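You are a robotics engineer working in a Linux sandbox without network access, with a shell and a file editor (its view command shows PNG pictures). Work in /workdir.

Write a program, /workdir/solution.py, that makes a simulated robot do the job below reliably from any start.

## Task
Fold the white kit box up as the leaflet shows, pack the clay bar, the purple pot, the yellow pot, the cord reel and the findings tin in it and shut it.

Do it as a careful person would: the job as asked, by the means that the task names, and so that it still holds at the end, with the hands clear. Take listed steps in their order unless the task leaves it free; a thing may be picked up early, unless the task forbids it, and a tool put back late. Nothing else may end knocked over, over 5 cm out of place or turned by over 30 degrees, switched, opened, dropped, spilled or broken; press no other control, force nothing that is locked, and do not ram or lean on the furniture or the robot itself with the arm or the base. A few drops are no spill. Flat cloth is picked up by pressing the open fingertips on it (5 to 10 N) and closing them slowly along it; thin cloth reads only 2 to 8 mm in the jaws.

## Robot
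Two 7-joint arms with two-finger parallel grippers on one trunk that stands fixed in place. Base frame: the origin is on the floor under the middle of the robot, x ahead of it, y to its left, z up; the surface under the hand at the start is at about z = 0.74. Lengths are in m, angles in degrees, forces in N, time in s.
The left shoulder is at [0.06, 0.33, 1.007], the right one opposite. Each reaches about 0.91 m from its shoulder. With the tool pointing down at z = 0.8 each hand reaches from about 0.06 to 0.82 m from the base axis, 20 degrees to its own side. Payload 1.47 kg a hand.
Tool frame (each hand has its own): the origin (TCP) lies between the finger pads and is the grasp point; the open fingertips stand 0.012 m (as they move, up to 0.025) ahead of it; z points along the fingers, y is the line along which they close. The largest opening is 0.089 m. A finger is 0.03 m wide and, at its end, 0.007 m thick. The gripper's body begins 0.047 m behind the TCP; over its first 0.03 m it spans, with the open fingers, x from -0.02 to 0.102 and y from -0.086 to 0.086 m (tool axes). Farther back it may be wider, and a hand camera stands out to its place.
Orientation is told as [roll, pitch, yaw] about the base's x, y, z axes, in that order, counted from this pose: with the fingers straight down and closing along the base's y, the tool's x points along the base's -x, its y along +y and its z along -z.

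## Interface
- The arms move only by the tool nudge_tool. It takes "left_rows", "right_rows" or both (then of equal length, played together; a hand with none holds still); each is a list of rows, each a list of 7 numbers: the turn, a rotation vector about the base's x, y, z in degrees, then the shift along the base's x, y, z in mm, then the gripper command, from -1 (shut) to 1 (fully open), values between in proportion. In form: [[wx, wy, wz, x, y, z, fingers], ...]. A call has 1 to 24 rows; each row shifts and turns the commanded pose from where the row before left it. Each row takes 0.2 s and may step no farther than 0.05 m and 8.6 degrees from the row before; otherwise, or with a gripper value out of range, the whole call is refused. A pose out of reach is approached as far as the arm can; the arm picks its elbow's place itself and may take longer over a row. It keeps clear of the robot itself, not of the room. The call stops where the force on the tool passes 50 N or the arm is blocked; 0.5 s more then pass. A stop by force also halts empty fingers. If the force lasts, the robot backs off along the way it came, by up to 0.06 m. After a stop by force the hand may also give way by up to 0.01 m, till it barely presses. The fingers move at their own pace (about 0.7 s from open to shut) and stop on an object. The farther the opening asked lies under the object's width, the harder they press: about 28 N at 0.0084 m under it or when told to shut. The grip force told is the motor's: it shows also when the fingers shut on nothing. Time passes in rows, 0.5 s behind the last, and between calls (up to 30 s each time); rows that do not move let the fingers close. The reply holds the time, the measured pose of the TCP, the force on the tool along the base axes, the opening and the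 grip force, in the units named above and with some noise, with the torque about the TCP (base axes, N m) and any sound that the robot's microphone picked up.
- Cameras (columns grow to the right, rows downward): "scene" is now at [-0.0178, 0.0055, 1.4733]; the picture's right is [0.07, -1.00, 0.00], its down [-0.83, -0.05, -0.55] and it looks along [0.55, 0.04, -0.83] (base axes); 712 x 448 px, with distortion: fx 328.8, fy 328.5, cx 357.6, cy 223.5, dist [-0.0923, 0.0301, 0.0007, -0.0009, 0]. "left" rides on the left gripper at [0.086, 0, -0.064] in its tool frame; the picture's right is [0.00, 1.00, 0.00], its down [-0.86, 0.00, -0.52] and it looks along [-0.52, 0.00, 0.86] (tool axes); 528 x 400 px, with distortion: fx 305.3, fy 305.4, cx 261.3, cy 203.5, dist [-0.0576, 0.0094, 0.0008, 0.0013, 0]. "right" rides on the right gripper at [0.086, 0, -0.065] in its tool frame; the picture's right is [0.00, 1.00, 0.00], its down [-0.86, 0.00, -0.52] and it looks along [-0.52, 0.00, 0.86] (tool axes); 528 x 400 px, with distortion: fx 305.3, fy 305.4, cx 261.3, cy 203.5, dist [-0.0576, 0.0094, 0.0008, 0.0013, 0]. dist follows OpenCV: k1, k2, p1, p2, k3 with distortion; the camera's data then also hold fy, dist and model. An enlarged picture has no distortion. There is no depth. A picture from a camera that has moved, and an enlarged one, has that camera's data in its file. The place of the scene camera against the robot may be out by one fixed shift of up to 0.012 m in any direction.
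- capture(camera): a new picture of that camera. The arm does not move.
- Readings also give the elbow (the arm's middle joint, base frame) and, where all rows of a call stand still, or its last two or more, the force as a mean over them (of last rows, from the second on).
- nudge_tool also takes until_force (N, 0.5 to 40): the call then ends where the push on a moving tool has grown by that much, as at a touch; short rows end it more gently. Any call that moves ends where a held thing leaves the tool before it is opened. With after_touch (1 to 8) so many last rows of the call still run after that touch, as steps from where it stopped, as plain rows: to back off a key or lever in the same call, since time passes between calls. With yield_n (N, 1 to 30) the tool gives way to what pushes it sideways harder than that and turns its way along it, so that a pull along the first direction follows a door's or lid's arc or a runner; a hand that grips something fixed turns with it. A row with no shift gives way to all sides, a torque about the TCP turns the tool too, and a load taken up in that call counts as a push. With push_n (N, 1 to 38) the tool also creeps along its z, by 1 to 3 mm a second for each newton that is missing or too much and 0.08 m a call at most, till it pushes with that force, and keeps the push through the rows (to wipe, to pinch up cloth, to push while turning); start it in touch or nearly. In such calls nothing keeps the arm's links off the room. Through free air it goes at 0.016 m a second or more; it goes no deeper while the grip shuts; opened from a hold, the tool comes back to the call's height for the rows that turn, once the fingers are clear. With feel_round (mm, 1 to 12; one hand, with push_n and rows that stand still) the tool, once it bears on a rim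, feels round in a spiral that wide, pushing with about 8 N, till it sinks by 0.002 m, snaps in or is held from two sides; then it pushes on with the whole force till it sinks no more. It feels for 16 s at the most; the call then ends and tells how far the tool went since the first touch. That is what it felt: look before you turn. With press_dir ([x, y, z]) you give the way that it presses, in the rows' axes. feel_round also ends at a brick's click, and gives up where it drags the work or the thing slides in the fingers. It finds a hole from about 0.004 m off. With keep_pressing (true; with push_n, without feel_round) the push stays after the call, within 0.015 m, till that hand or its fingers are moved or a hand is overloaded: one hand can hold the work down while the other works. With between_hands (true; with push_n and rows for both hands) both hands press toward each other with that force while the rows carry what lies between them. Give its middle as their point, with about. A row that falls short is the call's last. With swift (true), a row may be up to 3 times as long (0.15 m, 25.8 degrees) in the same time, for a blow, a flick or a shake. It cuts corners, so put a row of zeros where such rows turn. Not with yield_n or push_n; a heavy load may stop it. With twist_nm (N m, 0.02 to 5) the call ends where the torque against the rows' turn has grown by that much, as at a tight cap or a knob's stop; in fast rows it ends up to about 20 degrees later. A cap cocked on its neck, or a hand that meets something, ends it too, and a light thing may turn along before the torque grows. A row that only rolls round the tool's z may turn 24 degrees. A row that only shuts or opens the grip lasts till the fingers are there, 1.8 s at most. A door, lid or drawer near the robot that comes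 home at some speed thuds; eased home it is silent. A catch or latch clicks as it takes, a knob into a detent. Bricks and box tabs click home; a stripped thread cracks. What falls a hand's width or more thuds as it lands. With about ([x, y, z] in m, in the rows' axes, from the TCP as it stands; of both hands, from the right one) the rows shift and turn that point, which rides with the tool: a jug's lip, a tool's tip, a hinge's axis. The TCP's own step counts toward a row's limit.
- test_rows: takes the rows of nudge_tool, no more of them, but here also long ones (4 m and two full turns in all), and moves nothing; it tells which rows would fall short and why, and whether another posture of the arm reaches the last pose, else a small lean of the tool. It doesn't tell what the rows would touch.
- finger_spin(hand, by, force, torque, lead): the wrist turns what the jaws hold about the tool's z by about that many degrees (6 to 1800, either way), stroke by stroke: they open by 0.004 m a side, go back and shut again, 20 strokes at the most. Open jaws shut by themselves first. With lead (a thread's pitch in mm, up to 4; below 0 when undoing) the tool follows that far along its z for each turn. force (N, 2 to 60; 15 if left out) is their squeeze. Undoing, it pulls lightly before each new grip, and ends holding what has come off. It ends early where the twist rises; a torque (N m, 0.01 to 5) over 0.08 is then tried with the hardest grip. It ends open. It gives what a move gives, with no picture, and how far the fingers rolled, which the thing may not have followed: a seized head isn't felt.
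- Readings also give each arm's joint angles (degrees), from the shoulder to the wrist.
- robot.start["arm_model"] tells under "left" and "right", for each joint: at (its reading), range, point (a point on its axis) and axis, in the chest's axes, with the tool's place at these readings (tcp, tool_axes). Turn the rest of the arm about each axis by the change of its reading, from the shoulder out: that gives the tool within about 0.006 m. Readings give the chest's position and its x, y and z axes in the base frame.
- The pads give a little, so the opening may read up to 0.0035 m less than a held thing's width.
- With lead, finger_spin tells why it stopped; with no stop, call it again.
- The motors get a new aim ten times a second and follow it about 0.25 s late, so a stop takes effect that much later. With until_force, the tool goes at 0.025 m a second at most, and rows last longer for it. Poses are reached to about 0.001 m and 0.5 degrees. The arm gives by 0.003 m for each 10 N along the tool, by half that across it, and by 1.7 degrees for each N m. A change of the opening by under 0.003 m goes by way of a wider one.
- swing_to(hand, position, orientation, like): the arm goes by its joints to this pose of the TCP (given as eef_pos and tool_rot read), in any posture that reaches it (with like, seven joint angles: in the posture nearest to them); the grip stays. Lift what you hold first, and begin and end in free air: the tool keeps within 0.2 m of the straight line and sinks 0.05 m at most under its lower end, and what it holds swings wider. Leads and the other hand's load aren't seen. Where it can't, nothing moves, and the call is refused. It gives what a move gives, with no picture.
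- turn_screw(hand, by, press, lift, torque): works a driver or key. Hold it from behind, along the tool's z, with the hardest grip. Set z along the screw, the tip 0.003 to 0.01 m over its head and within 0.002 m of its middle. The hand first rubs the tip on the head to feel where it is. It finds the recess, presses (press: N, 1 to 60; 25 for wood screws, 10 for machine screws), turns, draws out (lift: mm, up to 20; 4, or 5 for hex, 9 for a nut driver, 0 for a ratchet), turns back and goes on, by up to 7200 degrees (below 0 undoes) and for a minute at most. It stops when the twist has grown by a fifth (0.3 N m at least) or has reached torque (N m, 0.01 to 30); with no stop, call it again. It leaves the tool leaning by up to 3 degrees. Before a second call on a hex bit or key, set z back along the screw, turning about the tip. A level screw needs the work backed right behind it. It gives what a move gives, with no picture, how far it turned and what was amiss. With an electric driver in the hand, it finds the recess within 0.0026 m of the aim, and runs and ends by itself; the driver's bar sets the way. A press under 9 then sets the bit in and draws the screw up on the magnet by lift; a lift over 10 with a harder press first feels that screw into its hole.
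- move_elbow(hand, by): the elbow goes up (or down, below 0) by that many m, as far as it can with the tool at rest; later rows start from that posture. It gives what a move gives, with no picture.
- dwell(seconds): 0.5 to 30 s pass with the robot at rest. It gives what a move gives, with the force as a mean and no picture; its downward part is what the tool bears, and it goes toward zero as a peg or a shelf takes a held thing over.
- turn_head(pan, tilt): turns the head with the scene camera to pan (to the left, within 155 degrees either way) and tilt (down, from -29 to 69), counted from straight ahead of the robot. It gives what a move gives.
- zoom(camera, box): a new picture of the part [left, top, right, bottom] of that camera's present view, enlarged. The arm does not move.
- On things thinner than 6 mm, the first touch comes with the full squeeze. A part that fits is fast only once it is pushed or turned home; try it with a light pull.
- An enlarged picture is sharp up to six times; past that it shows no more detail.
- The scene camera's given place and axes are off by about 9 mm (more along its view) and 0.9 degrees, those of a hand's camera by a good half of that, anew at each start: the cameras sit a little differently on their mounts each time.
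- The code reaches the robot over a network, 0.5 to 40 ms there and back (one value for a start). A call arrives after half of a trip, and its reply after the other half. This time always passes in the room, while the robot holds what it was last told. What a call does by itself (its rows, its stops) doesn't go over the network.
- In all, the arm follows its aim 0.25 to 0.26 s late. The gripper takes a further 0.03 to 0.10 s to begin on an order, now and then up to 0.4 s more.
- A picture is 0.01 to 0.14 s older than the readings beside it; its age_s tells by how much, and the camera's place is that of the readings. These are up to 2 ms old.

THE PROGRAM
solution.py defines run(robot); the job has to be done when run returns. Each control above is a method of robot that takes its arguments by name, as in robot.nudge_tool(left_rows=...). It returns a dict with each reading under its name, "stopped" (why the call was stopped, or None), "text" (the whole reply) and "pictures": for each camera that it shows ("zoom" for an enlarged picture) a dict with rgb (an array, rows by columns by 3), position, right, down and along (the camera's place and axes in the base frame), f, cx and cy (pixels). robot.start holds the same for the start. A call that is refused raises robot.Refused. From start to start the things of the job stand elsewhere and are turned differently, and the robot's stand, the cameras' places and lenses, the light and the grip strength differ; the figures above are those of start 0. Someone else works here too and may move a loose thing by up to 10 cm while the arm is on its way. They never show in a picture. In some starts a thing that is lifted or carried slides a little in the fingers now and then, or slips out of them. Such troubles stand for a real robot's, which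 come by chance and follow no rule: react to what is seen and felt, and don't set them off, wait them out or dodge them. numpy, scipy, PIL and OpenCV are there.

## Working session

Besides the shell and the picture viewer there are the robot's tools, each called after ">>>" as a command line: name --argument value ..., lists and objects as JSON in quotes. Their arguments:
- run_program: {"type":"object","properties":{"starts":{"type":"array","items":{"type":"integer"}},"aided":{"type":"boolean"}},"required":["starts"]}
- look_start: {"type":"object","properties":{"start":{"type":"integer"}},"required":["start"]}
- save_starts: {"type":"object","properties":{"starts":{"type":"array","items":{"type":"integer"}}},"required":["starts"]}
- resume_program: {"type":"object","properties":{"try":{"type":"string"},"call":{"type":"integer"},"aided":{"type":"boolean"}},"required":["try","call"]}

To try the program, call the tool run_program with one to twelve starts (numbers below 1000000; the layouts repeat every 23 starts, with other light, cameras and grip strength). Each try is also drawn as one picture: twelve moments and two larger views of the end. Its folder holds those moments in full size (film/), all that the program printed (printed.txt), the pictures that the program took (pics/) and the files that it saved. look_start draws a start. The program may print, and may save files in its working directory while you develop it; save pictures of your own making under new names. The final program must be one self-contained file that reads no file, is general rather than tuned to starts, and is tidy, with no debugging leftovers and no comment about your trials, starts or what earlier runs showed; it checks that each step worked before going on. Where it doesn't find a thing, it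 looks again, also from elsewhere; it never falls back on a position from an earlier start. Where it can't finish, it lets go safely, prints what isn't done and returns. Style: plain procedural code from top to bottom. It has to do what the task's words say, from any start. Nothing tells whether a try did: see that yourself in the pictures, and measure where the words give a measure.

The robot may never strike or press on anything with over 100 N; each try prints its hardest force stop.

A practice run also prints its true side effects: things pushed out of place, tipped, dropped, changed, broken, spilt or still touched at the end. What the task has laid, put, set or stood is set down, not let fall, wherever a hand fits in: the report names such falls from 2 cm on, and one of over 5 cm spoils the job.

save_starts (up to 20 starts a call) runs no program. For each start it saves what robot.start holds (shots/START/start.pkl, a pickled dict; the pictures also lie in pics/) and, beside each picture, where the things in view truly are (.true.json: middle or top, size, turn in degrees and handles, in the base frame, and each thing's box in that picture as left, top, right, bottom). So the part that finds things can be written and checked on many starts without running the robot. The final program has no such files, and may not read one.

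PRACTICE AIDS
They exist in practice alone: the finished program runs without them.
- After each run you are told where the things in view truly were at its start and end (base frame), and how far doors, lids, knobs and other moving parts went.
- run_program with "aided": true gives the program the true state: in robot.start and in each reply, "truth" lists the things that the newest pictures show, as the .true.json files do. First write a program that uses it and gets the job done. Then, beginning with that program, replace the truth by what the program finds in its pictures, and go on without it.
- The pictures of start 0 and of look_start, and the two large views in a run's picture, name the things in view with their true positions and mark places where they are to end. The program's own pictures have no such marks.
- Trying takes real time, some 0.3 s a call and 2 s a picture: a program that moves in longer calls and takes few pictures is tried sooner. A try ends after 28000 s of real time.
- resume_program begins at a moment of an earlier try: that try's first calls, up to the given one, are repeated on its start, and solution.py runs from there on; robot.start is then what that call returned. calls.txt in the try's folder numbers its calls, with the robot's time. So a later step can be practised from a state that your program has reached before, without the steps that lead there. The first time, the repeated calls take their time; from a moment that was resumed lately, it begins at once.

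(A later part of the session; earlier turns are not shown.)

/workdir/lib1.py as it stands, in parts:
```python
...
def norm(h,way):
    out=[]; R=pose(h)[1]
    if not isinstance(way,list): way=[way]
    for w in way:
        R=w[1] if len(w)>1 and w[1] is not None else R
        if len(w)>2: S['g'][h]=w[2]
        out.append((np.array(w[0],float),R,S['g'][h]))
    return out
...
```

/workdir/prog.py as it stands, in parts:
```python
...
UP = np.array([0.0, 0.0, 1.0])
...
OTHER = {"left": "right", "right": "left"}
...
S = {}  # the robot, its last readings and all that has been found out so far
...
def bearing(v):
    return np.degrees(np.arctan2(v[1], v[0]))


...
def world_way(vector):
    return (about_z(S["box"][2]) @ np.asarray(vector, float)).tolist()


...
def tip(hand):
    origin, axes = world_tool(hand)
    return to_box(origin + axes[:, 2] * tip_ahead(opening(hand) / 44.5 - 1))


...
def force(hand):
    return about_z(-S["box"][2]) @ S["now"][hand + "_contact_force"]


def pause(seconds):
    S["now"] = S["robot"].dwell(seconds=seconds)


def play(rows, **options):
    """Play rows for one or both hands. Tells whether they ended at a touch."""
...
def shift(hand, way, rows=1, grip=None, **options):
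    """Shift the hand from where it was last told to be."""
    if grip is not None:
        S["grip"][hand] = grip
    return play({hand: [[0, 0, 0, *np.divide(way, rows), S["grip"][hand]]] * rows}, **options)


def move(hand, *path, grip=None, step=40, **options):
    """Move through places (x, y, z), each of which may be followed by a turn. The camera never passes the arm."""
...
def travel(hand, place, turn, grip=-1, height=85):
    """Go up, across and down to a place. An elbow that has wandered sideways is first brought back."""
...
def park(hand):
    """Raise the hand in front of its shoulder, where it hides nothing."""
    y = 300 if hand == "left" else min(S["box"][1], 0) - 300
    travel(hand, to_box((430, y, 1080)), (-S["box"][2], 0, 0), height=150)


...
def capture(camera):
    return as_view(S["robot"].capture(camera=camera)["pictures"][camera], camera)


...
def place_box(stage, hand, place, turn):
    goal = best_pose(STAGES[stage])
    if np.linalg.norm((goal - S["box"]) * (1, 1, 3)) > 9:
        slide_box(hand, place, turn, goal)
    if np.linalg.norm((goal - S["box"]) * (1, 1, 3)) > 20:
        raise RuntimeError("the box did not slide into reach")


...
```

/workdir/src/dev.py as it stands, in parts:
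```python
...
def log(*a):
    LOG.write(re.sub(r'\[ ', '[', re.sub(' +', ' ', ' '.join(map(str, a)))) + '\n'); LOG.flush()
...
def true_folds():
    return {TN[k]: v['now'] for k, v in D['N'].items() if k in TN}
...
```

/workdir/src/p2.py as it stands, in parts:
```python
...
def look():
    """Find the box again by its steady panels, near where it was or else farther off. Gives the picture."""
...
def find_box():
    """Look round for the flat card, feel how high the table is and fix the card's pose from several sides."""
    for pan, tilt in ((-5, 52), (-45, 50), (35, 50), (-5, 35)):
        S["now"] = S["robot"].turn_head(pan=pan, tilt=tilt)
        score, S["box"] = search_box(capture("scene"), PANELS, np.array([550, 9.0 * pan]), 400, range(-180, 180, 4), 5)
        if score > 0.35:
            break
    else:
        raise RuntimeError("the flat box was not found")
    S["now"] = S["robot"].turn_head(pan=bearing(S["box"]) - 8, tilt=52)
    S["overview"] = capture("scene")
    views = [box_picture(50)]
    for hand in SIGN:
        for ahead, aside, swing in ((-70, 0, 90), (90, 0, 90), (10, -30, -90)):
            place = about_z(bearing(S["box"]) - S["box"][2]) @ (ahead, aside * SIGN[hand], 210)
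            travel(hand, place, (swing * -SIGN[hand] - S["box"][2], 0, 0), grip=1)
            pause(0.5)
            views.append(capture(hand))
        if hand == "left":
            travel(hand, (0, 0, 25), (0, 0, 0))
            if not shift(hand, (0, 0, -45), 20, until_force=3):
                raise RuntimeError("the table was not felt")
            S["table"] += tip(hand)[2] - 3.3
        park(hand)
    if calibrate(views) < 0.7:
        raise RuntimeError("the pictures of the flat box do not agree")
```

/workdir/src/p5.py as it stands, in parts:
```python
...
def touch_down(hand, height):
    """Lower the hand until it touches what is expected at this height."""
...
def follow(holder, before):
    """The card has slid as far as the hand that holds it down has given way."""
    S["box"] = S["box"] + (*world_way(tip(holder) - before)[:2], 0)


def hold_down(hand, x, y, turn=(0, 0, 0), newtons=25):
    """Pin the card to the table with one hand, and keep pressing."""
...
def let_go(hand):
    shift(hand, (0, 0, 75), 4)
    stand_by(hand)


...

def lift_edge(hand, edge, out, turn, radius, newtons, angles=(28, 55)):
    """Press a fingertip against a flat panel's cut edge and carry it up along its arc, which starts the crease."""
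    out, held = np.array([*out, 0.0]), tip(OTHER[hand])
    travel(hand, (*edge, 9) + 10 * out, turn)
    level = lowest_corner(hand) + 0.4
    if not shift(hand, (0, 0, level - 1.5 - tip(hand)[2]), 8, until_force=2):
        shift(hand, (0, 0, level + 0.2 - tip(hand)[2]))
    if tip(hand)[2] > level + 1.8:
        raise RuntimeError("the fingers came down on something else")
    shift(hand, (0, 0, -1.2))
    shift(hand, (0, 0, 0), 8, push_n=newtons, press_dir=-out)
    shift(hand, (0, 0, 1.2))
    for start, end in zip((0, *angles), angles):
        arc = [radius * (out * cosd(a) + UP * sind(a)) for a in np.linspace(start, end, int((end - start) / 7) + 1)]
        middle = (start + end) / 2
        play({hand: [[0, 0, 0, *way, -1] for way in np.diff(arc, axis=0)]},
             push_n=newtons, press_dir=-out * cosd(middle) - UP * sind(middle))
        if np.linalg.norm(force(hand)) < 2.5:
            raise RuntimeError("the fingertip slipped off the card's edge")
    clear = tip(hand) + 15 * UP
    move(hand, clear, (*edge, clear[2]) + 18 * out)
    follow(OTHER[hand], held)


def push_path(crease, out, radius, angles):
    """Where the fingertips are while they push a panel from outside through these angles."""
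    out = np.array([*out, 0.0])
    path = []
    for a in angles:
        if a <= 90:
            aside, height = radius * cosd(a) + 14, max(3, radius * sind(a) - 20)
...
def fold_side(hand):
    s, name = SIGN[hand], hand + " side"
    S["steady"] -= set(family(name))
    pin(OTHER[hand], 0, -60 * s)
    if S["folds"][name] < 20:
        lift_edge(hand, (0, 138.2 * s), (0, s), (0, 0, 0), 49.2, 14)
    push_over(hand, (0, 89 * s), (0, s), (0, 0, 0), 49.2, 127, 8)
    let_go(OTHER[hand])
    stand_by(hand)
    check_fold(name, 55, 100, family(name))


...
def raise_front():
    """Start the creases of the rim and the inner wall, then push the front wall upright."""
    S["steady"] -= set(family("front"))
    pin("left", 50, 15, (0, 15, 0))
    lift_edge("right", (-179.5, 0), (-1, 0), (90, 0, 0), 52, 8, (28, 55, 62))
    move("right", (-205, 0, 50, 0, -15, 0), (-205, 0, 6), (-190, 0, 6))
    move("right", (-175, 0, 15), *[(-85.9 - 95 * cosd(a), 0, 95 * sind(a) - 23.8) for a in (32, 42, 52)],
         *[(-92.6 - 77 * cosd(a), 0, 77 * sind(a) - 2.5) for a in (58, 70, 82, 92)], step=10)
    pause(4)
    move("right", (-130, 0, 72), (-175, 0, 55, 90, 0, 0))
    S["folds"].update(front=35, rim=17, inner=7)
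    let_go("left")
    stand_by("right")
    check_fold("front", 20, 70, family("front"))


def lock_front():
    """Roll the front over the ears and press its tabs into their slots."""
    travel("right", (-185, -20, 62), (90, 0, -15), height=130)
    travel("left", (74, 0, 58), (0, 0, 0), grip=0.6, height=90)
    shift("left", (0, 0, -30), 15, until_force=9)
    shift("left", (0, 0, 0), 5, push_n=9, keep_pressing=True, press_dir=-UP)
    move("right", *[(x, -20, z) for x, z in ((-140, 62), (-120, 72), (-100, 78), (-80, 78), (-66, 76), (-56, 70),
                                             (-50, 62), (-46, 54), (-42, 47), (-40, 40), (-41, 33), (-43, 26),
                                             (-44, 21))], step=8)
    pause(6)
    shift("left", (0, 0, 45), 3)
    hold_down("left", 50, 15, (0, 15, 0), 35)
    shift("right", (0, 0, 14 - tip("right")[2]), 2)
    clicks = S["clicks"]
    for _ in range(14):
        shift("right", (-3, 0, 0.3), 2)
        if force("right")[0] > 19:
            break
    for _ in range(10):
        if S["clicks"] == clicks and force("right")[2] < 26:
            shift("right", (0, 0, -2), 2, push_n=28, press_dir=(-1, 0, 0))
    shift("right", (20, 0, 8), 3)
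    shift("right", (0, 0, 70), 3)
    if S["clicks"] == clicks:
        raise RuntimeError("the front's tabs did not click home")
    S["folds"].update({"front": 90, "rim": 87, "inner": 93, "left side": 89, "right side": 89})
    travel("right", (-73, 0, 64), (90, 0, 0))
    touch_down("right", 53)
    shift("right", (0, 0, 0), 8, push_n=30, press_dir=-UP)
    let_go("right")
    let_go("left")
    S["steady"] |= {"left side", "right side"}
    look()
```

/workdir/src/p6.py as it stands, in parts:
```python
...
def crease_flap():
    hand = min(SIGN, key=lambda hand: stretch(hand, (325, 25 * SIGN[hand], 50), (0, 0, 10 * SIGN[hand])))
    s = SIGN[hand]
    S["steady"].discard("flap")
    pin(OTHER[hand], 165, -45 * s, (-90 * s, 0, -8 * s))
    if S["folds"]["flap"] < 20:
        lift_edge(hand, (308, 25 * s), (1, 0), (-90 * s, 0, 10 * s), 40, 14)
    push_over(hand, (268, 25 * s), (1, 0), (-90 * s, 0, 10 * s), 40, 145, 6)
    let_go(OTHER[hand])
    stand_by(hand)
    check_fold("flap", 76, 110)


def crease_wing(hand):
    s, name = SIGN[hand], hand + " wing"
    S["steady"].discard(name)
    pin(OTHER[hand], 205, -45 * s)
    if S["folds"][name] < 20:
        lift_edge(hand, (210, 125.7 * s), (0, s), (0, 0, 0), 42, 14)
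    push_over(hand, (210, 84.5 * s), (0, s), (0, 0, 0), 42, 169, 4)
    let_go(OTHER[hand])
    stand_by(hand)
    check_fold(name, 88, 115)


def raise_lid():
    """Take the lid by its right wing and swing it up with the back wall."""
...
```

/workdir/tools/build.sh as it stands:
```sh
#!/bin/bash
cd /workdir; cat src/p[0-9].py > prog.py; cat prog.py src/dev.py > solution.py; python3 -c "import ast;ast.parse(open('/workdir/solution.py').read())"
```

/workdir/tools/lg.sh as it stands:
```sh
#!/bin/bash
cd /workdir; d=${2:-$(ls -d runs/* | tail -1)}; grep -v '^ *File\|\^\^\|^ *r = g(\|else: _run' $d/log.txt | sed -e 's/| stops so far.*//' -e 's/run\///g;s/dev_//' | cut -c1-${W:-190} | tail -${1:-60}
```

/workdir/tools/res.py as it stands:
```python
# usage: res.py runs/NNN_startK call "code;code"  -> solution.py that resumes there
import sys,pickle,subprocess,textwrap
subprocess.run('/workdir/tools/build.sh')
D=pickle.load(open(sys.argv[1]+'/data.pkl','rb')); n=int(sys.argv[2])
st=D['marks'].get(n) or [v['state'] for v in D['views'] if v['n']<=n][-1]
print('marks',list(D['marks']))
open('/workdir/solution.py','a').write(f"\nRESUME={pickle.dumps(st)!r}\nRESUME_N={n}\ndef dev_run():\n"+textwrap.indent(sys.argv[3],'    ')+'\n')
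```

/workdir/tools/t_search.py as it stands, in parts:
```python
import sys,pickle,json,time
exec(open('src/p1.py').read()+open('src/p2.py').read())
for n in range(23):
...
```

>>> resume_program --try "050_start1" --call 163 --aided true

```text
start 1: the program ran to its end; ended at 389 s after 37 calls; force stops 0; side effects: kit box inner is still touched; kit box back is still touched; picture: runs/055_start1/film.png
truly, at the start (base frame, m): white kit box middle [0.452, 0.022, 0.741], turned -93.0 degrees; clay bar middle [0.616, -0.189, 0.751], turned 156.0 degrees; white kit box inside top [0.453, 0.022, 0.743], turned -93.0 degrees; purple pot middle [0.814, -0.069, 0.752], turned 102.0 degrees; yellow pot middle [0.819, -0.151, 0.752], turned -52.0 degrees; cord reel middle [0.519, -0.214, 0.752], turned 44.0 degrees; findings tin middle [0.431, -0.196, 0.75], turned 174.0 degrees; white kit box left side middle [0.457, 0.136, 0.741], turned to 0.0 degrees (shut 90.0, open 0.0); white kit box left front ear middle [0.355, 0.141, 0.741], turned to -0.0 degrees (shut 90.0, open 0.0); white kit box left back ear middle [0.558, 0.13, 0.741], turned to 0.0 degrees (shut 90.0, open 0.0); white kit box front wall middle [0.35, 0.027, 0.741], turned to -0.0 degrees (shut 90.0, open 0.0); white kit box back wall middle [0.553, 0.017, 0.741], turned to -0.0 degrees (shut 90.0, open 0.0); white kit box wall top middle [0.323, 0.029, 0.741], turned to -0.0 degrees (shut 90.0, open 0.0); white kit box inner wall middle [0.295, 0.03, 0.741], turned to 0.0 degrees (shut 90.0, open 0.0); white kit box right side middle [0.446, -0.091, 0.741], turned to 0.0 degrees (shut 90.0, open 0.0); leaflet middle [0.61, -0.359, 0.873], turned -180.0 degrees
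truly, at the end (base frame, m): white kit box middle [0.46, 0.022, 0.741], turned -95.0 degrees; clay bar middle [0.616, -0.189, 0.751], turned 156.0 degrees; white kit box inside top [0.462, 0.022, 0.743], turned -95.0 degrees; purple pot middle [0.814, -0.069, 0.752], turned 102.0 degrees; yellow pot middle [0.819, -0.151, 0.752], turned -52.0 degrees; cord reel middle [0.519, -0.214, 0.752], turned 44.0 degrees; findings tin middle [0.431, -0.196, 0.75], turned 174.0 degrees; white kit box inner wall middle [0.39, 0.029, 0.768], turned to 105.4 degrees (shut 90.0, open 0.0); white kit box left back ear middle [0.542, 0.078, 0.767], turned to 83.8 degrees (shut 90.0, open 0.0); white kit box front wall middle [0.384, 0.029, 0.766], turned to 89.8 degrees (shut 90.0, open 0.0); white kit box wall top middle [0.387, 0.029, 0.791], turned to 74.8 degrees (shut 90.0, open 0.0); white kit box right front ear middle [0.382, -0.031, 0.767], turned to 89.6 degrees (shut 90.0, open 0.0); white kit box back wall middle [0.561, 0.013, 0.741], turned to 0.0 degrees (shut 90.0, open 0.0); white kit box left front ear middle [0.393, 0.089, 0.767], turned to 89.6 degrees (shut 90.0, open 0.0); white kit box right side middle [0.452, -0.067, 0.766], turned to 88.5 degrees (shut 90.0, open 0.0); white kit box left side middle [0.468, 0.112, 0.766], turned to 88.5 degrees (shut 90.0, open 0.0)
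truly, parts that move: white kit box left side turns from 90 (shut) to 0 (open) degrees: 0 at the start, 0 to 92 on the way, 88.5 at the end; white kit box left front ear turns from 90 (shut) to 0 (open) degrees: -0 at the start, -0 to 90 on the way, 89.6 at the end; white kit box left back ear turns from 90 (shut) to 0 (open) degrees: 0 at the start, 0 to 87.3 on the way, 83.8 at the end; white kit box front wall turns from 90 (shut) to 0 (open) degrees: -0 at the start, -0 to 90.5 on the way, 89.8 at the end; white kit box back wall turns from 90 (shut) to 0 (open) degrees: -0 at the start, -0 to 1.1 on the way, 0 at the end; white kit box wall top turns from 90 (shut) to 0 (open) degrees: -0 at the start, -0 to 84 on the way, 74.8 at the end; white kit box inner wall turns from 90 (shut) to 0 (open) degrees: 0 at the start, 0 to 109.7 on the way, 105.4 at the end; white kit box right side turns from 90 (shut) to 0 (open) degrees: 0 at the start, 0 to 92 on the way, 88.5 at the end
```

```bash
cd /workdir; W=150 tools/lg.sh 150 | tail -n +12
```

```text
175 [365] hold_down/shift: L[100.2 43.7 2.9] f[-14.4 5.4 34.5] 
176 [368] move: R[-33.7 -15.7 25.6] f[2.5 -2.2 3.2] IW62 
177 [369] move: R[-32.5 -14.2 13. ] f[1. 0.2 1.3] IW66 WT83 FW88 
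178 [370] shift: R[-33.5 -14.4 12.6] f[3.7 0.3 -0.3] 
179 [370] shift: R[-36.2 -14.5 12.8] f[3.7 0.3 0.4] IW70 
180 [371] shift: R[-40.1 -14.5 12.6] f[3.5 1.2 -0.8] IW74 
181 [372] shift: R[-43. -15. 12.7] f[3.5 0.5 0.4] IW77 
182 [373] shift: R[-45.3 -15. 12.6] f[4.9 0.7 0.3] IW81 
183 [374] shift: R[-45.7 -15. 13.6] f[8.1 0.1 0.3] 
184 [375] shift: R[-47.1 -14.9 13.9] f[9.6 -0.6 0.6] IW88 WT80 
185 [376] shift: R[-48.8 -14.9 14.2] f[10.2 0.6 0.2] IW93 WT76 
186 [377] shift: R[-51.1 -14.5 13.9] f[11.6 0.3 0.1] IW99 WT73 off[-3 2 0 1] 
187 [378] shift: R[-55.3 -14. 14. ] f[10.4 0.7 -1.4] IW108 WT70 
188 [379] shift: R[-57.2 -13.7 14. ] f[13.8 1.8 -2.2] FW90 
189 [380] shift: R[-57.5 -13.4 14. ] f[18.3 4.9 -4.8] 
190 [381] shift: R[-58.7 -12.4 14.1] f[20.5 5.2 -6.4] off[-5 2 -1 1] 
 [89.9, 70.4, 109.7, 89.6, 89.6, 88.3, 88.3]
191 [382] shift: R[-60.3 -12.1 13.4] f[22.9 5.8 -4.8] 
 [89.9, 70.4, 109.7, 89.6, 89.6, 88.3, 88.3]
192 [382] shift: R[-61.1 -12.2 12.7] f[23.4 4.6 -4.2] off[-7 2 -2 0] 
 [89.9, 70.4, 109.7, 89.6, 89.6, 88.3, 88.3]
193 [383] shift: R[-61.6 -11.8 11.9] f[24.2 4.6 -2.6] 
 [89.9, 70.4, 109.7, 89.6, 89.6, 88.3, 88.3]
194 [384] shift: R[-61.8 -11.7 11.8] f[24.5 2.2 0.7] 
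 [89.9, 70.5, 109.6, 89.6, 89.6, 88.3, 88.3]
195 [385] shift: R[-61.9 -11.7 11.8] f[23.6 2.2 4.9] 
 [89.9, 70.8, 109.3, 89.6, 89.6, 88.3, 88.3]
196 [386] shift: R[-61.9 -11.7 11.7] f[24.8 -0.4 7.3] 
 [89.9, 71.5, 108.6, 89.6, 89.6, 88.4, 88.4]
197 [387] shift: R[-62. -11.6 11.6] f[24.5 -0.7 11.4] WT73 
 [89.8, 72.6, 107.6, 89.6, 89.6, 88.4, 88.4]
198 [388] shift: R[-62. -11.6 11.4] f[23.9 -0.4 14.3] IW106 
 [89.8, 74.0, 106.3, 89.6, 89.6, 88.5, 88.5]
199 [389] shift: R[-61.8 -12.4 5.9] f[2.8 0.1 1.6] WT75 
 [89.8, 74.8, 105.4, 89.6, 89.6, 88.5, 88.5]
END real 71 elbow -297.8
```

```bash
cd /workdir; python3 - <<'E'
p=open('src/p5.py').read()
a=p.index('def lock_front')
p=p[:a]+'''def lock_front():
    """Roll the front over the ears, push its tabs along the floor to their slots and press them home."""
    travel("right", (-185, -20, 62), (90, 0, -15), height=130)
    travel("left", (74, 0, 58), (0, 0, 0), grip=0.6, height=90)
    shift("left", (0, 0, -30), 15, until_force=9)
    shift("left", (0, 0, 0), 5, push_n=9, keep_pressing=True, press_dir=-UP)
    move("right", *[(x, -20, z) for x, z in ((-140, 62), (-120, 72), (-100, 78), (-80, 78), (-66, 76), (-52, 70),
                                             (-38, 62), (-28, 53), (-25, 43), (-28, 35), (-36, 31), (-44, 30))], step=8)
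    pause(6)
    shift("left", (0, 0, 45), 3)
    hold_down("left", 98, 45, (0, 0, 18), 35)
    x, clicks = tip("right")[0], S["clicks"]
    move("right", (x + 10, -15, 26, 0, 3, -5), (x + 12, -15, 13), step=8)
    shift("right", (-20, 0, 0), 10)
    shift("right", (0, 0, 0), 12, push_n=20, press_dir=(-1, 0, 0))
    shift("right", (0, 0, -18), 18, push_n=26, press_dir=(-1, 0, 0))
    S["box"] = S["box"] + (*world_way((tip("right")[0] + 54.5, 0, 0))[:2], 0)
    shift("right", (20, 0, 8), 3)
    travel("right", (-73, -15, 75), (0, 0, -5))
    touch_down("right", 54)
    shift("right", (0, 0, 0), 10, push_n=32, press_dir=-UP)
    let_go("right")
    let_go("left")
    if S["clicks"] == clicks:
        raise RuntimeError("the front's tabs did not click home")
    S["folds"].update({"front": 90, "rim": 87, "inner": 93, "left side": 89, "right side": 89})
    S["steady"] |= {"left side", "right side"}
    look()
'''
p=p.replace('''def lift_edge(hand, edge, out, turn, radius, newtons, angles=(28, 55)):
    """Press a fingertip against a flat panel's cut edge and carry it up along its arc, which starts the crease."""
    out, held = np.array([*out, 0.0]), tip(OTHER[hand])
''','''def lift_edge(hand, edge, out, turn, radius, newtons, angles):
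    """Press a fingertip against a flat panel's cut edge and carry it up along its arc. Tells whether it held."""
    out, held = np.array([*out, 0.0]), tip(OTHER[hand])
''')
p=p.replace('''        if np.linalg.norm(force(hand)) < 2.5:
            raise RuntimeError("the fingertip slipped off the card's edge")
''','''        bearing_on = np.linalg.norm(force(hand)) > 2.5
        if not bearing_on:
            break
''')
p=p.replace('''    follow(OTHER[hand], held)
''','''    follow(OTHER[hand], held)
    return bearing_on


def start_crease(hand, edge, out, turn, radius, newtons=14, angles=(28, 55)):
    """Lift a flat panel so far that it stays off the table and a finger fits under it."""
    if not any(lift_edge(hand, edge, out, turn, radius, newtons, angles) for _ in range(3)):
        raise RuntimeError("the fingertip slips off the card's edge")
''')
p=p.replace('lift_edge(hand, (0, 138.2 * s), (0, s), (0, 0, 0), 49.2, 14)','start_crease(hand, (0, 138.2 * s), (0, s), (0, 0, 0), 49.2)')
p=p.replace('lift_edge("right", (-179.5','start_crease("right", (-179.5')
open('src/p5.py','w').write(p)
p=open('src/p6.py').read()
p=p.replace('lift_edge(','start_crease(').replace(', 40, 14)',', 40)').replace(', 42, 14)',', 42)')
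open('src/p6.py','w').write(p)
p=open('src/p2.py').read()
p=p.replace('''    S["now"] = S["robot"].turn_head(pan=bearing(S["box"]) - 8, tilt=52)
''','''    S["now"] = S["robot"].turn_head(pan=bearing(S["box"]) - 8, tilt=52)
    park("right")
''')
open('src/p2.py','w').write(p)
E
cat > /tmp/c.py <<'E'
lock_front()
place_box("lid", "right", (-73, 0, 25), (90, 0, 0))
crease_flap()
for hand in ("right", "left"):
    crease_wing(hand)
raise_lid()
E
python3 tools/res.py runs/050_start1 163 "$(cat /tmp/c.py)"
```

```text
marks [36, 47, 66, 76, 95, 119, 142, 163]
```

>>> resume_program --try "050_start1" --call 163 --aided true

```text
start 1: the program ran to its end; ended at 380 s after 18 calls; force stops 1, the hardest at 50 N; side effects: kit box back is still touched; picture: runs/056_start1/film.png
truly, at the start (base frame, m): white kit box middle [0.452, 0.022, 0.741], turned -93.0 degrees; clay bar middle [0.616, -0.189, 0.751], turned 156.0 degrees; white kit box inside top [0.453, 0.022, 0.743], turned -93.0 degrees; purple pot middle [0.814, -0.069, 0.752], turned 102.0 degrees; yellow pot middle [0.819, -0.151, 0.752], turned -52.0 degrees; cord reel middle [0.519, -0.214, 0.752], turned 44.0 degrees; findings tin middle [0.431, -0.196, 0.75], turned 174.0 degrees; white kit box left side middle [0.457, 0.136, 0.741], turned to 0.0 degrees (shut 90.0, open 0.0); white kit box left front ear middle [0.355, 0.141, 0.741], turned to -0.0 degrees (shut 90.0, open 0.0); white kit box left back ear middle [0.558, 0.13, 0.741], turned to 0.0 degrees (shut 90.0, open 0.0); white kit box front wall middle [0.35, 0.027, 0.741], turned to -0.0 degrees (shut 90.0, open 0.0); white kit box back wall middle [0.553, 0.017, 0.741], turned to -0.0 degrees (shut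 90.0, open 0.0); white kit box wall top middle [0.323, 0.029, 0.741], turned to -0.0 degrees (shut 90.0, open 0.0); white kit box inner wall middle [0.295, 0.03, 0.741], turned to 0.0 degrees (shut 90.0, open 0.0); white kit box right side middle [0.446, -0.091, 0.741], turned to 0.0 degrees (shut 90.0, open 0.0); leaflet middle [0.61, -0.359, 0.873], turned -180.0 degrees
truly, at the end (base frame, m): white kit box middle [0.449, 0.023, 0.742], turned -98.0 degrees; clay bar middle [0.616, -0.189, 0.751], turned 156.0 degrees; white kit box inside top [0.451, 0.022, 0.743], turned -98.0 degrees; purple pot middle [0.814, -0.069, 0.752], turned 102.0 degrees; yellow pot middle [0.819, -0.151, 0.752], turned -52.0 degrees; cord reel middle [0.519, -0.214, 0.752], turned 44.0 degrees; findings tin middle [0.431, -0.196, 0.75], turned 174.0 degrees; white kit box left back ear middle [0.531, 0.074, 0.767], turned to 87.2 degrees (shut 90.0, open 0.0); white kit box wall top middle [0.376, 0.033, 0.792], turned to 71.6 degrees (shut 90.0, open 0.0); white kit box back wall middle [0.549, 0.008, 0.742], turned to 0.2 degrees (shut 90.0, open 0.0); white kit box inner wall middle [0.38, 0.032, 0.769], turned to 107.2 degrees (shut 90.0, open 0.0); white kit box front wall middle [0.373, 0.033, 0.767], turned to 89.8 degrees (shut 90.0, open 0.0); white kit box right front ear middle [0.368, -0.027, 0.767], turned to 89.6 degrees (shut 90.0, open 0.0); white kit box right side middle [0.437, -0.066, 0.766], turned to 88.4 degrees (shut 90.0, open 0.0); white kit box left front ear middle [0.385, 0.093, 0.767], turned to 89.6 degrees (shut 90.0, open 0.0); white kit box left lid wing middle [0.662, 0.097, 0.742], turned to 0.3 degrees (shut 90.0, open 0.0)
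truly, parts that move: white kit box left side turns from 90 (shut) to 0 (open) degrees: 0 at the start, 0 to 92 on the way, 88.4 at the end; white kit box left front ear turns from 90 (shut) to 0 (open) degrees: -0 at the start, -0 to 90 on the way, 89.6 at the end; white kit box left back ear turns from 90 (shut) to 0 (open) degrees: 0 at the start, 0 to 91.3 on the way, 87.2 at the end; white kit box front wall turns from 90 (shut) to 0 (open) degrees: -0 at the start, -0 to 90.5 on the way, 89.8 at the end; white kit box back wall turns from 90 (shut) to 0 (open) degrees: -0 at the start, -0 to 1.4 on the way, 0.2 at the end; white kit box wall top turns from 90 (shut) to 0 (open) degrees: -0 at the start, -0 to 78.6 on the way, 71.6 at the end; white kit box inner wall turns from 90 (shut) to 0 (open) degrees: 0 at the start, 0 to 110.2 on the way, 107.2 at the end; white kit box right side turns from 90 (shut) to 0 (open) degrees: 0 at the start, 0 to 92 on the way, 88.4 at the end
```

```bash
cd /workdir; W=150 tools/lg.sh 150 | tail -n +13
```

```text
175 [365] lock_front/hold_down/shift: L[100.2 44. 3. ] f[-15.3 6.8 35.9] 
176 [368] lock_front/move: R[-29.9 -14.4 12.7] f[1.6 0.1 2.1] IW72 WT79 FW88 
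177 [371] lock_front/shift: R[-44. -15.3 13.2] f[8.4 -1.1 0.2] IW93 WT76 
178 [374] lock_front/shift: R[-53.5 -13.8 12.9] f[18.9 4.1 -6.2] IW110 FW90 WT70 off[0 1 0 1] 
179 [378] lock_front/shift: R[-56.9 -12.7 8.7] f[25.5 -1.9 13.3] off[-3 1 -1 0] 
180 [379] lock_front/shift: R[-54.4 -13.2 3.8] f[2.2 1.3 1.6] IW108 WT72 off[-1 1 -1 0] 
181 [380] lock_front/travel/move: R[-40.6 -13.5 44.5] f[0.3 0.9 1.4] off[-16 2 -5 0] STOP stopped in row 3 (left hand): the force on the tool passed i
Traceback (most recent call last):
RuntimeError: stopped in row 3 (left hand): the force on the tool passed its limit at 50 N (the readings are from after the stop); the commanded pose 

END real 66 elbow -297.8
```

```bash
cd /workdir; cat > /tmp/c.py <<'E'
def st():
    T=true_folds(); log('     ',[T.get(k) for k in ('front','rim','inner')])
travel("right", (-185, -20, 62), (90, 0, -15), height=130)
travel("left", (74, 0, 58), (0, 0, 0), grip=0.6, height=90)
shift("left", (0, 0, -30), 15, until_force=9)
shift("left", (0, 0, 0), 5, push_n=9, keep_pressing=True, press_dir=-UP)
move("right", *[(x, -20, z) for x, z in ((-140, 62), (-120, 72), (-100, 78), (-80, 78), (-66, 76),(-52,70),(-38,62),(-28,53),(-25,43),(-28,35),(-36,31),(-44,30))], step=8)
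pause(6)
shift("left", (0, 0, 45), 3)
hold_down("left", 98, 45, (0, 0, 18), 35)
x=tip('right')[0]
move("right",(x+10,-15,26,0,0,-5),(x+12,-10,18,-48,0,0),step=8)
shift("right", (-20, 0, 0), 10)
shift("right", (0, 0, 0), 12, push_n=20, press_dir=(-1, 0, 0)); st()
for _ in range(6):
    if S["clicks"] == 0:
        shift("right", (0, 0, -4), 4, push_n=18, press_dir=(-1, 0, 0)); st()
shift("right", (35, 0, 12), 5); st()
capture('right')
E
python3 tools/res.py runs/050_start1 163 "$(cat /tmp/c.py)"
```

```text
marks [36, 47, 66, 76, 95, 119, 142, 163]
```

>>> resume_program --try "050_start1" --call 163 --aided true

```text
start 1: the program ran to its end; ended at 384 s after 23 calls; force stops 0; side effects: kit box back is still touched; picture: runs/057_start1/film.png
truly, at the start (base frame, m): white kit box middle [0.452, 0.022, 0.741], turned -93.0 degrees; clay bar middle [0.616, -0.189, 0.751], turned 156.0 degrees; white kit box inside top [0.453, 0.022, 0.743], turned -93.0 degrees; purple pot middle [0.814, -0.069, 0.752], turned 102.0 degrees; yellow pot middle [0.819, -0.151, 0.752], turned -52.0 degrees; cord reel middle [0.519, -0.214, 0.752], turned 44.0 degrees; findings tin middle [0.431, -0.196, 0.75], turned 174.0 degrees; white kit box left side middle [0.457, 0.136, 0.741], turned to 0.0 degrees (shut 90.0, open 0.0); white kit box left front ear middle [0.355, 0.141, 0.741], turned to -0.0 degrees (shut 90.0, open 0.0); white kit box left back ear middle [0.558, 0.13, 0.741], turned to 0.0 degrees (shut 90.0, open 0.0); white kit box front wall middle [0.35, 0.027, 0.741], turned to -0.0 degrees (shut 90.0, open 0.0); white kit box back wall middle [0.553, 0.017, 0.741], turned to -0.0 degrees (shut 90.0, open 0.0); white kit box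 wall top middle [0.323, 0.029, 0.741], turned to -0.0 degrees (shut 90.0, open 0.0); white kit box inner wall middle [0.295, 0.03, 0.741], turned to 0.0 degrees (shut 90.0, open 0.0); white kit box right side middle [0.446, -0.091, 0.741], turned to 0.0 degrees (shut 90.0, open 0.0); leaflet middle [0.61, -0.359, 0.873], turned -180.0 degrees
truly, at the end (base frame, m): white kit box middle [0.466, 0.022, 0.741], turned -94.0 degrees; clay bar middle [0.616, -0.189, 0.751], turned 156.0 degrees; white kit box inside top [0.468, 0.022, 0.743], turned -94.0 degrees; purple pot middle [0.814, -0.069, 0.752], turned 102.0 degrees; yellow pot middle [0.819, -0.151, 0.752], turned -52.0 degrees; cord reel middle [0.519, -0.214, 0.752], turned 44.0 degrees; findings tin middle [0.431, -0.196, 0.75], turned 174.0 degrees; white kit box left back ear middle [0.545, 0.078, 0.766], turned to 86.9 degrees (shut 90.0, open 0.0); white kit box inner wall middle [0.397, 0.026, 0.767], turned to 90.5 degrees (shut 90.0, open 0.0); white kit box front wall middle [0.389, 0.027, 0.766], turned to 89.4 degrees (shut 90.0, open 0.0); white kit box wall top middle [0.393, 0.027, 0.791], turned to 88.6 degrees (shut 90.0, open 0.0); white kit box back wall middle [0.567, 0.015, 0.741], turned to 0.1 degrees (shut 90.0, open 0.0); white kit box right front ear middle [0.389, -0.033, 0.767], turned to 89.6 degrees (shut 90.0, open 0.0); white kit box left front ear middle [0.397, 0.086, 0.766], turned to 89.6 degrees (shut 90.0, open 0.0); white kit box right side middle [0.46, -0.068, 0.766], turned to 89.1 degrees (shut 90.0, open 0.0); white kit box left side middle [0.472, 0.111, 0.766], turned to 89.1 degrees (shut 90.0, open 0.0)
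truly, parts that move: white kit box left side turns from 90 (shut) to 0 (open) degrees: 0 at the start, 0 to 92 on the way, 89.1 at the end; white kit box left front ear turns from 90 (shut) to 0 (open) degrees: -0 at the start, -0 to 90 on the way, 89.6 at the end; white kit box left back ear turns from 90 (shut) to 0 (open) degrees: 0 at the start, 0 to 90.2 on the way, 86.9 at the end; white kit box front wall turns from 90 (shut) to 0 (open) degrees: -0 at the start, -0 to 90.5 on the way, 89.4 at the end; white kit box back wall turns from 90 (shut) to 0 (open) degrees: -0 at the start, -0 to 0.9 on the way, 0.1 at the end; white kit box wall top turns from 90 (shut) to 0 (open) degrees: -0 at the start, -0 to 88.6 on the way, 88.6 at the end; white kit box inner wall turns from 90 (shut) to 0 (open) degrees: 0 at the start, 0 to 109.6 on the way, 90.5 at the end; white kit box right side turns from 90 (shut) to 0 (open) degrees: 0 at the start, 0 to 92 on the way, 89.1 at the end
```

```bash
cd /workdir; W=150 tools/lg.sh 150 | tail -n +12
```

```text
175 [364] hold_down/shift: L[100.8 43.4 3. ] f[-13.7 5.7 34.2] LS88 
176 [369] move: R[-32.2 -10.3 17.7] f[2.9 -1.6 1.3] IW70 
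177 [371] shift: R[-48.6 -9.6 17.7] f[6.1 -1.2 -2. ] IW93 FW89 
178 [374] shift: R[-55. -8.5 18.5] f[20. 4.9 -5.5] IW109 WT70 off[-2 3 -1 1] 
 [89.8, 69.6, 108.7]
179 [376] shift: R[-55.9 -8.7 16. ] f[16.7 2.7 -1.2] 
 [89.9, 69.5, 109.6]
180 [377] shift: R[-56. -8.6 15.9] f[16.3 -0.2 5.5] 
 [89.9, 70.0, 109.4]
181 [378] shift: R[-56.1 -8.3 14.9] f[16.3 -2.3 9.9] WT72 
 [89.8, 71.6, 108.0]
182 [379] shift: R[-56.2 -7.9 14. ] f[16.6 -5. 16.9] IW106 WT74 
 [89.7, 73.8, 105.9]
183 [381] shift: R[-56.2 -7.7 13.3] f[17.6 -4.3 20.4] IW100 WT80 
 [89.5, 80.1, 99.6]
184 [382] shift: R[-56.3 -7.5 13. ] f[17. -8.2 28.5] | heard: click, click
 [89.5, 81.4, 98.5]
185 [384] shift: R[-36.7 -9.6 6.3] f[0.6 0.4 -0.1] IW90 WT89 
 [89.4, 88.6, 90.5]
END real 56 elbow -298.8
```

```bash
cd /workdir; python3 - <<'E'
p=open('src/p5.py').read()
a=p.index('    move("right", (x + 10, -15, 26, 0, 3, -5)'); b=p.index('    let_go("right")\n    let_go("left")\n    if S["clicks"]')
p=p[:a]+'''    move("right", (x + 10, -15, 26, 0, 0, -5), (x + 12, -10, 16, -48, 0, 0), step=8)
    shift("right", (-20, 0, 0), 10)
    shift("right", (0, 0, 0), 12, push_n=22, press_dir=(-1, 0, 0))
    for _ in range(9):
        if S["clicks"] == clicks and force("right")[2] < 31:
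            shift("right", (0, 0, -4), 4, push_n=17, press_dir=(-1, 0, 0))
    S["box"] = S["box"] + (*world_way((tip("right")[0] + 54, 0, 0))[:2], 0)
    play({"right": [[0, 0, 0, 7, 0, 0, -1]] * 2 + [[0, 0, 0, 7, 0, 10, -1]] * 4})
    travel("right", (-73, -10, 75), (0, 0, 0))
    touch_down("right", 54)
    shift("right", (0, 0, 0), 10, push_n=30, press_dir=-UP)
'''+p[b:]
open('src/p5.py','w').write(p)
E
cat > /tmp/c.py <<'E'
lock_front()
place_box("lid", "right", (-73, 0, 25), (90, 0, 0))
crease_flap()
for hand in ("right", "left"):
    crease_wing(hand)
raise_lid()
E
python3 tools/res.py runs/050_start1 163 "$(cat /tmp/c.py)"
```

```text
marks [36, 47, 66, 76, 95, 119, 142, 163]
```

>>> resume_program --try "050_start1" --call 163 --aided true

```text
start 1: the program ran to its end; ended at 374 s after 15 calls; force stops 1, the hardest at 50 N; side effects: kit box inner is still touched; kit box back is still touched; picture: runs/058_start1/film.png
truly, at the start (base frame, m): white kit box middle [0.452, 0.022, 0.741], turned -93.0 degrees; clay bar middle [0.616, -0.189, 0.751], turned 156.0 degrees; white kit box inside top [0.453, 0.022, 0.743], turned -93.0 degrees; purple pot middle [0.814, -0.069, 0.752], turned 102.0 degrees; yellow pot middle [0.819, -0.151, 0.752], turned -52.0 degrees; cord reel middle [0.519, -0.214, 0.752], turned 44.0 degrees; findings tin middle [0.431, -0.196, 0.75], turned 174.0 degrees; white kit box left side middle [0.457, 0.136, 0.741], turned to 0.0 degrees (shut 90.0, open 0.0); white kit box left front ear middle [0.355, 0.141, 0.741], turned to -0.0 degrees (shut 90.0, open 0.0); white kit box left back ear middle [0.558, 0.13, 0.741], turned to 0.0 degrees (shut 90.0, open 0.0); white kit box front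 wall middle [0.35, 0.027, 0.741], turned to -0.0 degrees (shut 90.0, open 0.0); white kit box back wall middle [0.553, 0.017, 0.741], turned to -0.0 degrees (shut 90.0, open 0.0); white kit box wall top middle [0.323, 0.029, 0.741], turned to -0.0 degrees (shut 90.0, open 0.0); white kit box inner wall middle [0.295, 0.03, 0.741], turned to 0.0 degrees (shut 90.0, open 0.0); white kit box right side middle [0.446, -0.091, 0.741], turned to 0.0 degrees (shut 90.0, open 0.0); leaflet middle [0.61, -0.359, 0.873], turned -180.0 degrees
truly, at the end (base frame, m): white kit box middle [0.458, 0.023, 0.741], turned -96.0 degrees; clay bar middle [0.616, -0.189, 0.751], turned 156.0 degrees; white kit box inside top [0.46, 0.023, 0.743], turned -96.0 degrees; purple pot middle [0.814, -0.069, 0.752], turned 102.0 degrees; yellow pot middle [0.819, -0.151, 0.752], turned -52.0 degrees; cord reel middle [0.519, -0.214, 0.752], turned 44.0 degrees; findings tin middle [0.431, -0.196, 0.75], turned 174.0 degrees; white kit box inner wall middle [0.395, 0.03, 0.77], turned to 93.3 degrees (shut 90.0, open 0.0); white kit box left back ear middle [0.539, 0.078, 0.767], turned to 86.7 degrees (shut 90.0, open 0.0); white kit box wall top middle [0.384, 0.031, 0.792], turned to 68.1 degrees (shut 90.0, open 0.0); white kit box front wall middle [0.381, 0.031, 0.766], turned to 88.4 degrees (shut 90.0, open 0.0); white kit box right front ear middle [0.379, -0.03, 0.767], turned to 89.5 degrees (shut 90.0, open 0.0); white kit box back wall middle [0.559, 0.013, 0.741], turned to -0.0 degrees (shut 90.0, open 0.0); white kit box left front ear middle [0.391, 0.091, 0.767], turned to 89.5 degrees (shut 90.0, open 0.0); white kit box right side middle [0.449, -0.066, 0.766], turned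 to 88.2 degrees (shut 90.0, open 0.0); white kit box lid middle [0.654, 0.004, 0.742], turned to 0.0 degrees (shut 90.0, open 0.0)
truly, parts that move: white kit box left side turns from 90 (shut) to 0 (open) degrees: 0 at the start, 0 to 92 on the way, 88.4 at the end; white kit box left front ear turns from 90 (shut) to 0 (open) degrees: -0 at the start, -0 to 90 on the way, 89.5 at the end; white kit box left back ear turns from 90 (shut) to 0 (open) degrees: 0 at the start, 0 to 89.7 on the way, 86.7 at the end; white kit box front wall turns from 90 (shut) to 0 (open) degrees: -0 at the start, -0 to 90.5 on the way, 88.4 at the end; white kit box back wall turns from 90 (shut) to 0 (open) degrees: -0 at the start, -0 to 1.1 on the way, -0 at the end; white kit box wall top turns from 90 (shut) to 0 (open) degrees: -0 at the start, -0 to 79.5 on the way, 68.1 at the end; white kit box inner wall turns from 90 (shut) to 0 (open) degrees: 0 at the start, 0 to 93.5 on the way, 93.3 at the end; white kit box right side turns from 90 (shut) to 0 (open) degrees: 0 at the start, 0 to 92 on the way, 88.2 at the end
```

```bash
cd /workdir; W=150 tools/lg.sh 150 | tail -n +13
```

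```text
175 [365] lock_front/hold_down/shift: L[100.2 43.1 3. ] f[-14.9 6. 34.9] 
176 [369] lock_front/move: R[-31.3 -11.4 15.4] f[2.1 -0.8 1.8] IW70 WT79 RS88 
177 [372] lock_front/shift: R[-45.5 -10.7 15.8] f[9.4 -1.7 -1. ] IW88 FW89 
178 [374] lock_front/shift: R[-52.2 -9.4 16.7] f[2.6 0.9 1.3] IW94 WT68 off[-9 3 -3 0] STOP stopped in row 9 (left hand): the force on the tool passed
Traceback (most recent call last):
RuntimeError: stopped in row 9 (left hand): the force on the tool passed its limit at 50 N (the readings are from after the stop); the commanded pose 

END real 48 elbow -296.8
```

```bash
cd /workdir; python3 - <<'E'
p=open('src/p5.py').read()
a=p.index('    move("right", (x + 10, -15, 26, 0, 0, -5)'); b=p.index('    let_go("right")\n    let_go("left")\n    if S["clicks"]')
p=p[:a]+'''    move("right", (x + 10, -10, 26, 0, 3, -3), (x + 12, -10, 15), step=8)
    shift("right", (-20, 0, 0), 10)
    shift("right", (0, 0, 0), 12, push_n=18, press_dir=(-1, 0, 0))
    play({"right": [[0, 0, 0, 0, 0, -1, -1]] * 18 + [[0, 0, 0, 0, 0, 0, -1]] * 6}, push_n=25, press_dir=(-1, 0, 0))
    S["box"] = S["box"] + (*world_way((tip("right")[0] + 54, 0, 0))[:2], 0)
    shift("right", (42, 0, 16), 6)
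    travel("right", (-73, -10, 85), (0, 0, 0))
    touch_down("right", 54)
    shift("right", (0, 0, 0), 12, push_n=32, press_dir=-UP)
'''+p[b:]
p=p.replace('(0, 0, 18), 35)','(0, 0, 18), 30)')
open('src/p5.py','w').write(p)
E
python3 tools/res.py runs/050_start1 163 "$(cat /tmp/c.py)"
```

```text
marks [36, 47, 66, 76, 95, 119, 142, 163]
```

>>> resume_program --try "050_start1" --call 163 --aided true

```text
start 1: the program ran to its end; ended at 461 s after 56 calls; force stops 0; side effects: none; picture: runs/059_start1/film.png
truly, at the start (base frame, m): white kit box middle [0.452, 0.022, 0.741], turned -93.0 degrees; clay bar middle [0.616, -0.189, 0.751], turned 156.0 degrees; white kit box inside top [0.453, 0.022, 0.743], turned -93.0 degrees; purple pot middle [0.814, -0.069, 0.752], turned 102.0 degrees; yellow pot middle [0.819, -0.151, 0.752], turned -52.0 degrees; cord reel middle [0.519, -0.214, 0.752], turned 44.0 degrees; findings tin middle [0.431, -0.196, 0.75], turned 174.0 degrees; white kit box left side middle [0.457, 0.136, 0.741], turned to 0.0 degrees (shut 90.0, open 0.0); white kit box left front ear middle [0.355, 0.141, 0.741], turned to -0.0 degrees (shut 90.0, open 0.0); white kit box left back ear middle [0.558, 0.13, 0.741], turned to 0.0 degrees (shut 90.0, open 0.0); white kit box front wall middle [0.35, 0.027, 0.741], turned to -0.0 degrees (shut 90.0, open 0.0); white kit box back wall middle [0.553, 0.017, 0.741], turned to -0.0 degrees (shut 90.0, open 0.0); white kit box wall top middle [0.323, 0.029, 0.741], turned to -0.0 degrees (shut 90.0, open 0.0); white kit box inner wall middle [0.295, 0.03, 0.741], turned to 0.0 degrees (shut 90.0, open 0.0); white kit box right side middle [0.446, -0.091, 0.741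], turned to 0.0 degrees (shut 90.0, open 0.0); leaflet middle [0.61, -0.359, 0.873], turned -180.0 degrees
truly, at the end (base frame, m): white kit box middle [0.406, -0.015, 0.742], turned -80.0 degrees; clay bar middle [0.616, -0.189, 0.751], turned 156.0 degrees; white kit box inside top [0.408, -0.015, 0.743], turned -80.0 degrees; purple pot middle [0.814, -0.069, 0.752], turned 102.0 degrees; yellow pot middle [0.819, -0.151, 0.752], turned -52.0 degrees; cord reel middle [0.519, -0.214, 0.752], turned 44.0 degrees; findings tin middle [0.431, -0.196, 0.75], turned 174.0 degrees; white kit box right side middle [0.421, -0.103, 0.766], turned to 89.1 degrees (shut 90.0, open 0.0); white kit box left side middle [0.39, 0.073, 0.766], turned to 89.1 degrees (shut 90.0, open 0.0); white kit box right front ear middle [0.344, -0.087, 0.766], turned to 89.6 degrees (shut 90.0, open 0.0); white kit box left back ear middle [0.469, 0.059, 0.766], turned to 86.9 degrees (shut 90.0, open 0.0); white kit box right back ear middle [0.491, -0.063, 0.766], turned to 85.7 degrees (shut 90.0, open 0.0); white kit box wall top middle [0.333, -0.028, 0.791], turned to 87.3 degrees (shut 90.0, open 0.0); white kit box left front ear middle [0.323, 0.031, 0.766], turned to 89.6 degrees (shut 90.0, open 0.0); white kit box inner wall middle [0.337, -0.027, 0.767], turned to 91.9 degrees (shut 90.0, open 0.0); white kit box front wall middle [0.33, -0.028, 0.766], turned to 89.4 degrees (shut 90.0, open 0.0)
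truly, parts that move: white kit box left side turns from 90 (shut) to 0 (open) degrees: 0 at the start, 0 to 92 on the way, 89.1 at the end; white kit box left front ear turns from 90 (shut) to 0 (open) degrees: -0 at the start, -0 to 90.2 on the way, 89.6 at the end; white kit box left back ear turns from 90 (shut) to 0 (open) degrees: 0 at the start, 0 to 92.3 on the way, 86.9 at the end; white kit box front wall turns from 90 (shut) to 0 (open) degrees: -0 at the start, -0 to 90.6 on the way, 89.4 at the end; white kit box back wall turns from 90 (shut) to 0 (open) degrees: -0 at the start, -0.1 to 1.5 on the way, -0.1 at the end; white kit box wall top turns from 90 (shut) to 0 (open) degrees: -0 at the start, -0 to 88.9 on the way, 87.3 at the end; white kit box inner wall turns from 90 (shut) to 0 (open) degrees: 0 at the start, 0 to 110.1 on the way, 91.9 at the end; white kit box right side turns from 90 (shut) to 0 (open) degrees: 0 at the start, 0 to 92 on the way, 89.1 at the end
```

```bash
cd /workdir; W=150 tools/lg.sh 150 | tail -n +13
```

```text
175 [365] lock_front/hold_down/shift: L[99.4 43.6 3.1] f[-13.6 6.4 29.1] 
176 [368] lock_front/move: R[-31.8 -9.4 14.6] f[1.6 -0.9 1.8] IW73 WT78 
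177 [370] lock_front/shift: R[-45. -9.9 15.3] f[9.1 -1.5 0.2] IW94 WT76 FW89 
178 [373] lock_front/shift: R[-54.3 -8.8 15.1] f[16.5 3.1 0.1] IW110 WT70 off[0 2 0 1] 
179 [379] lock_front: R[-58.3 -7.6 10.1] f[26.1 0.1 12.4] IW107 WT74 off[-4 1 -2 0] 
180 [380] lock_front/shift: R[-32.5 -10.3 12.2] f[0.4 0.4 0.1] off[2 1 -1 0] 
181 [382] lock_front/travel/move: R[-31. -10. 83.9] f[0.5 0.1 0.5] 
182 [383] lock_front/travel: R[-31.1 -9.6 82.8] f[0.2 -0.8 -0.5] 
183 [385] lock_front/travel/move: R[-72.7 -9.8 85.3] f[-0.5 0.5 -0.2] 
184 [390] lock_front/touch_down/shift: R[-73.2 -10.5 54.2] f[0. -0.3 0.2] STOP touch
185 [393] lock_front/shift: R[-71. -9.6 51.6] f[-9. -12. 32.3] WT89 IW90 | heard: click, click
186 [394] lock_front/let_go/shift: R[-73.6 -11.5 111.5] f[-0.4 -0.2 0.5] 
187 [397] stand_by/travel/move: R[19.6 -213.5 168. ] f[0. -0.1 -0.6] off[4 1 -2 0] 
188 [398] lock_front/let_go/shift: L[102.2 46.2 58.9] f[-1.1 0.4 0.3] 
189 [401] stand_by/travel/move: L[-19.1 213.8 172.4] f[0.7 0.4 0.7] 
 fit_box 0.86 err[-0.7 -0. 0.5]
>> place_box lid right at call 190
 best_pose [465.3 21. -4.5] -> [405.3 -9. 7.5]
191 [406] slide_box/travel/move: R[-74.4 -0.7 70.5] f[0.5 -0.3 -0.2] w40 off[1 0 -1 0] 
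 fit_box 0.61 err[-0.7 -0.2 0.4]
193 [408] place_box/slide_box/move: R[-72. 0.6 24.7] f[0.4 0.3 0.1] w40 
194 [409] place_box/slide_box/shift: R[-72.1 0.3 22.8] f[0.1 0.4 -0.6] w10 
195 [411] place_box/slide_box/move: R[-128. -49.5 22.9] f[0.1 0.3 -0.2] w10 off[-56 -34 12 0] 
196 [412] place_box/slide_box/shift: R[-72. 0.1 24.7] f[0.4 -0.3 -0.4] w40 off[1 0 -1 0] 
197 [414] place_box/slide_box/shift: R[-72.2 1.2 85.9] f[0.6 0.1 0.6] w40 
198 [414] stand_by/travel/move: R[-71.8 0.3 110. ] f[0.5 -0.2 0.4] w40 
199 [418] stand_by/travel/move: R[-33.2 -212.1 169.1] f[1.1 -0. 0.5] 
 fit_box 0.88 err[0.1 0.1 0.4]
>> crease_flap at call 200
201 [422] hold_down/travel/move: R[163.9 -44.1 17. ] f[0.3 -0. 0. ] 
202 [424] hold_down/touch_down/shift: R[164.9 -45.9 5.1] f[0.2 0.4 0.2] STOP touch
203 [426] pin/hold_down/shift: R[166.7 -44.9 4.7] f[-9.2 -2.9 23.6] off[2 1 0 0] 
 fit_box 0.79 err[-0.4 -0.3 0.4]
205 [430] lift_edge/travel/move: L[318.7 24.5 9.6] f[-1.4 0.2 -0.9] 
206 [433] <genexpr>/lift_edge/shift: L[319.2 24.2 2.9] f[0.6 -0.5 0.7] STOP touch
207 [433] <genexpr>/lift_edge/shift: L[319.1 24.5 2.9] f[-0.2 -0.7 2.1] 
208 [436] <genexpr>/lift_edge/shift: L[311.2 31.9 3.6] f[12.8 2.7 0.1] off[-2 -4 2 0] 
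209 [436] <genexpr>/lift_edge/shift: L[311. 32.4 4.3] f[11.5 3.8 -0.4] FL2 
210 [438] start_crease/<genexpr>/lift_edge: L[303.5 33.1 24.1] f[9.1 5.4 3.1] FL32 off[-2 -6 3 0] 
211 [439] start_crease/<genexpr>/lift_edge: L[287.1 31.6 38.3] f[7. 4.6 7.3] FL62 
212 [440] <genexpr>/lift_edge/move: L[317.8 18.6 46. ] f[-0.1 0.1 -0.1] FL29 
213 [444] crease_flap/push_over/move: L[258.8 25.1 18.1] f[3.8 -0.4 0.5] FL131 off[-2 -8 3 0] 
214 [451] crease_flap/push_over/pause: L[258.5 25.3 17.9] f[3.8 -1.1 1.7] R[165.3 -45.5 4.5] f[-9.3 -1.4 25. ] 
215 [452] crease_flap/push_over/move: L[310.7 25.6 66.4] f[-0.2 0.4 -0.6] FL77 
216 [454] crease_flap/let_go/shift: R[163.3 -47.5 63.8] f[0.2 -0.5 -0.1] 
217 [458] stand_by/travel/move: R[-31. -212.7 171.4] f[1.2 -0.8 -0.2] 
218 [461] stand_by/travel/move: L[30.4 212.6 170.1] f[-0.3 -0.4 0.5] 
 fit_box 0.83 err[-0.9 -0.1 0.2]
 measure_fold flap 73 true None
Traceback (most recent call last):
RuntimeError: the flap stands at 73 degrees

END real 147 elbow -331.4
```

```bash
cd /workdir; sed -i 's/40, 145, 6)/40, 160, 6)/; s/check_fold("flap", 76, 110)/check_fold("flap", 72, 110)/' src/p6.py; cat > /tmp/c.py <<'E'
crease_flap()
for hand in ("right", "left"):
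    crease_wing(hand)
raise_lid()
E
python3 tools/res.py runs/059_start1 200 "$(cat /tmp/c.py)"; head -3 runs/059_start1/calls.txt; tail -2 runs/059_start1/calls.txt
```

```text
marks [163, 190, 200]
1 1.6 s nudge_tool
2 6.9 s nudge_tool
3 11.8 s nudge_tool
218 461.3 s nudge_tool
219 461.4 s zoom
```

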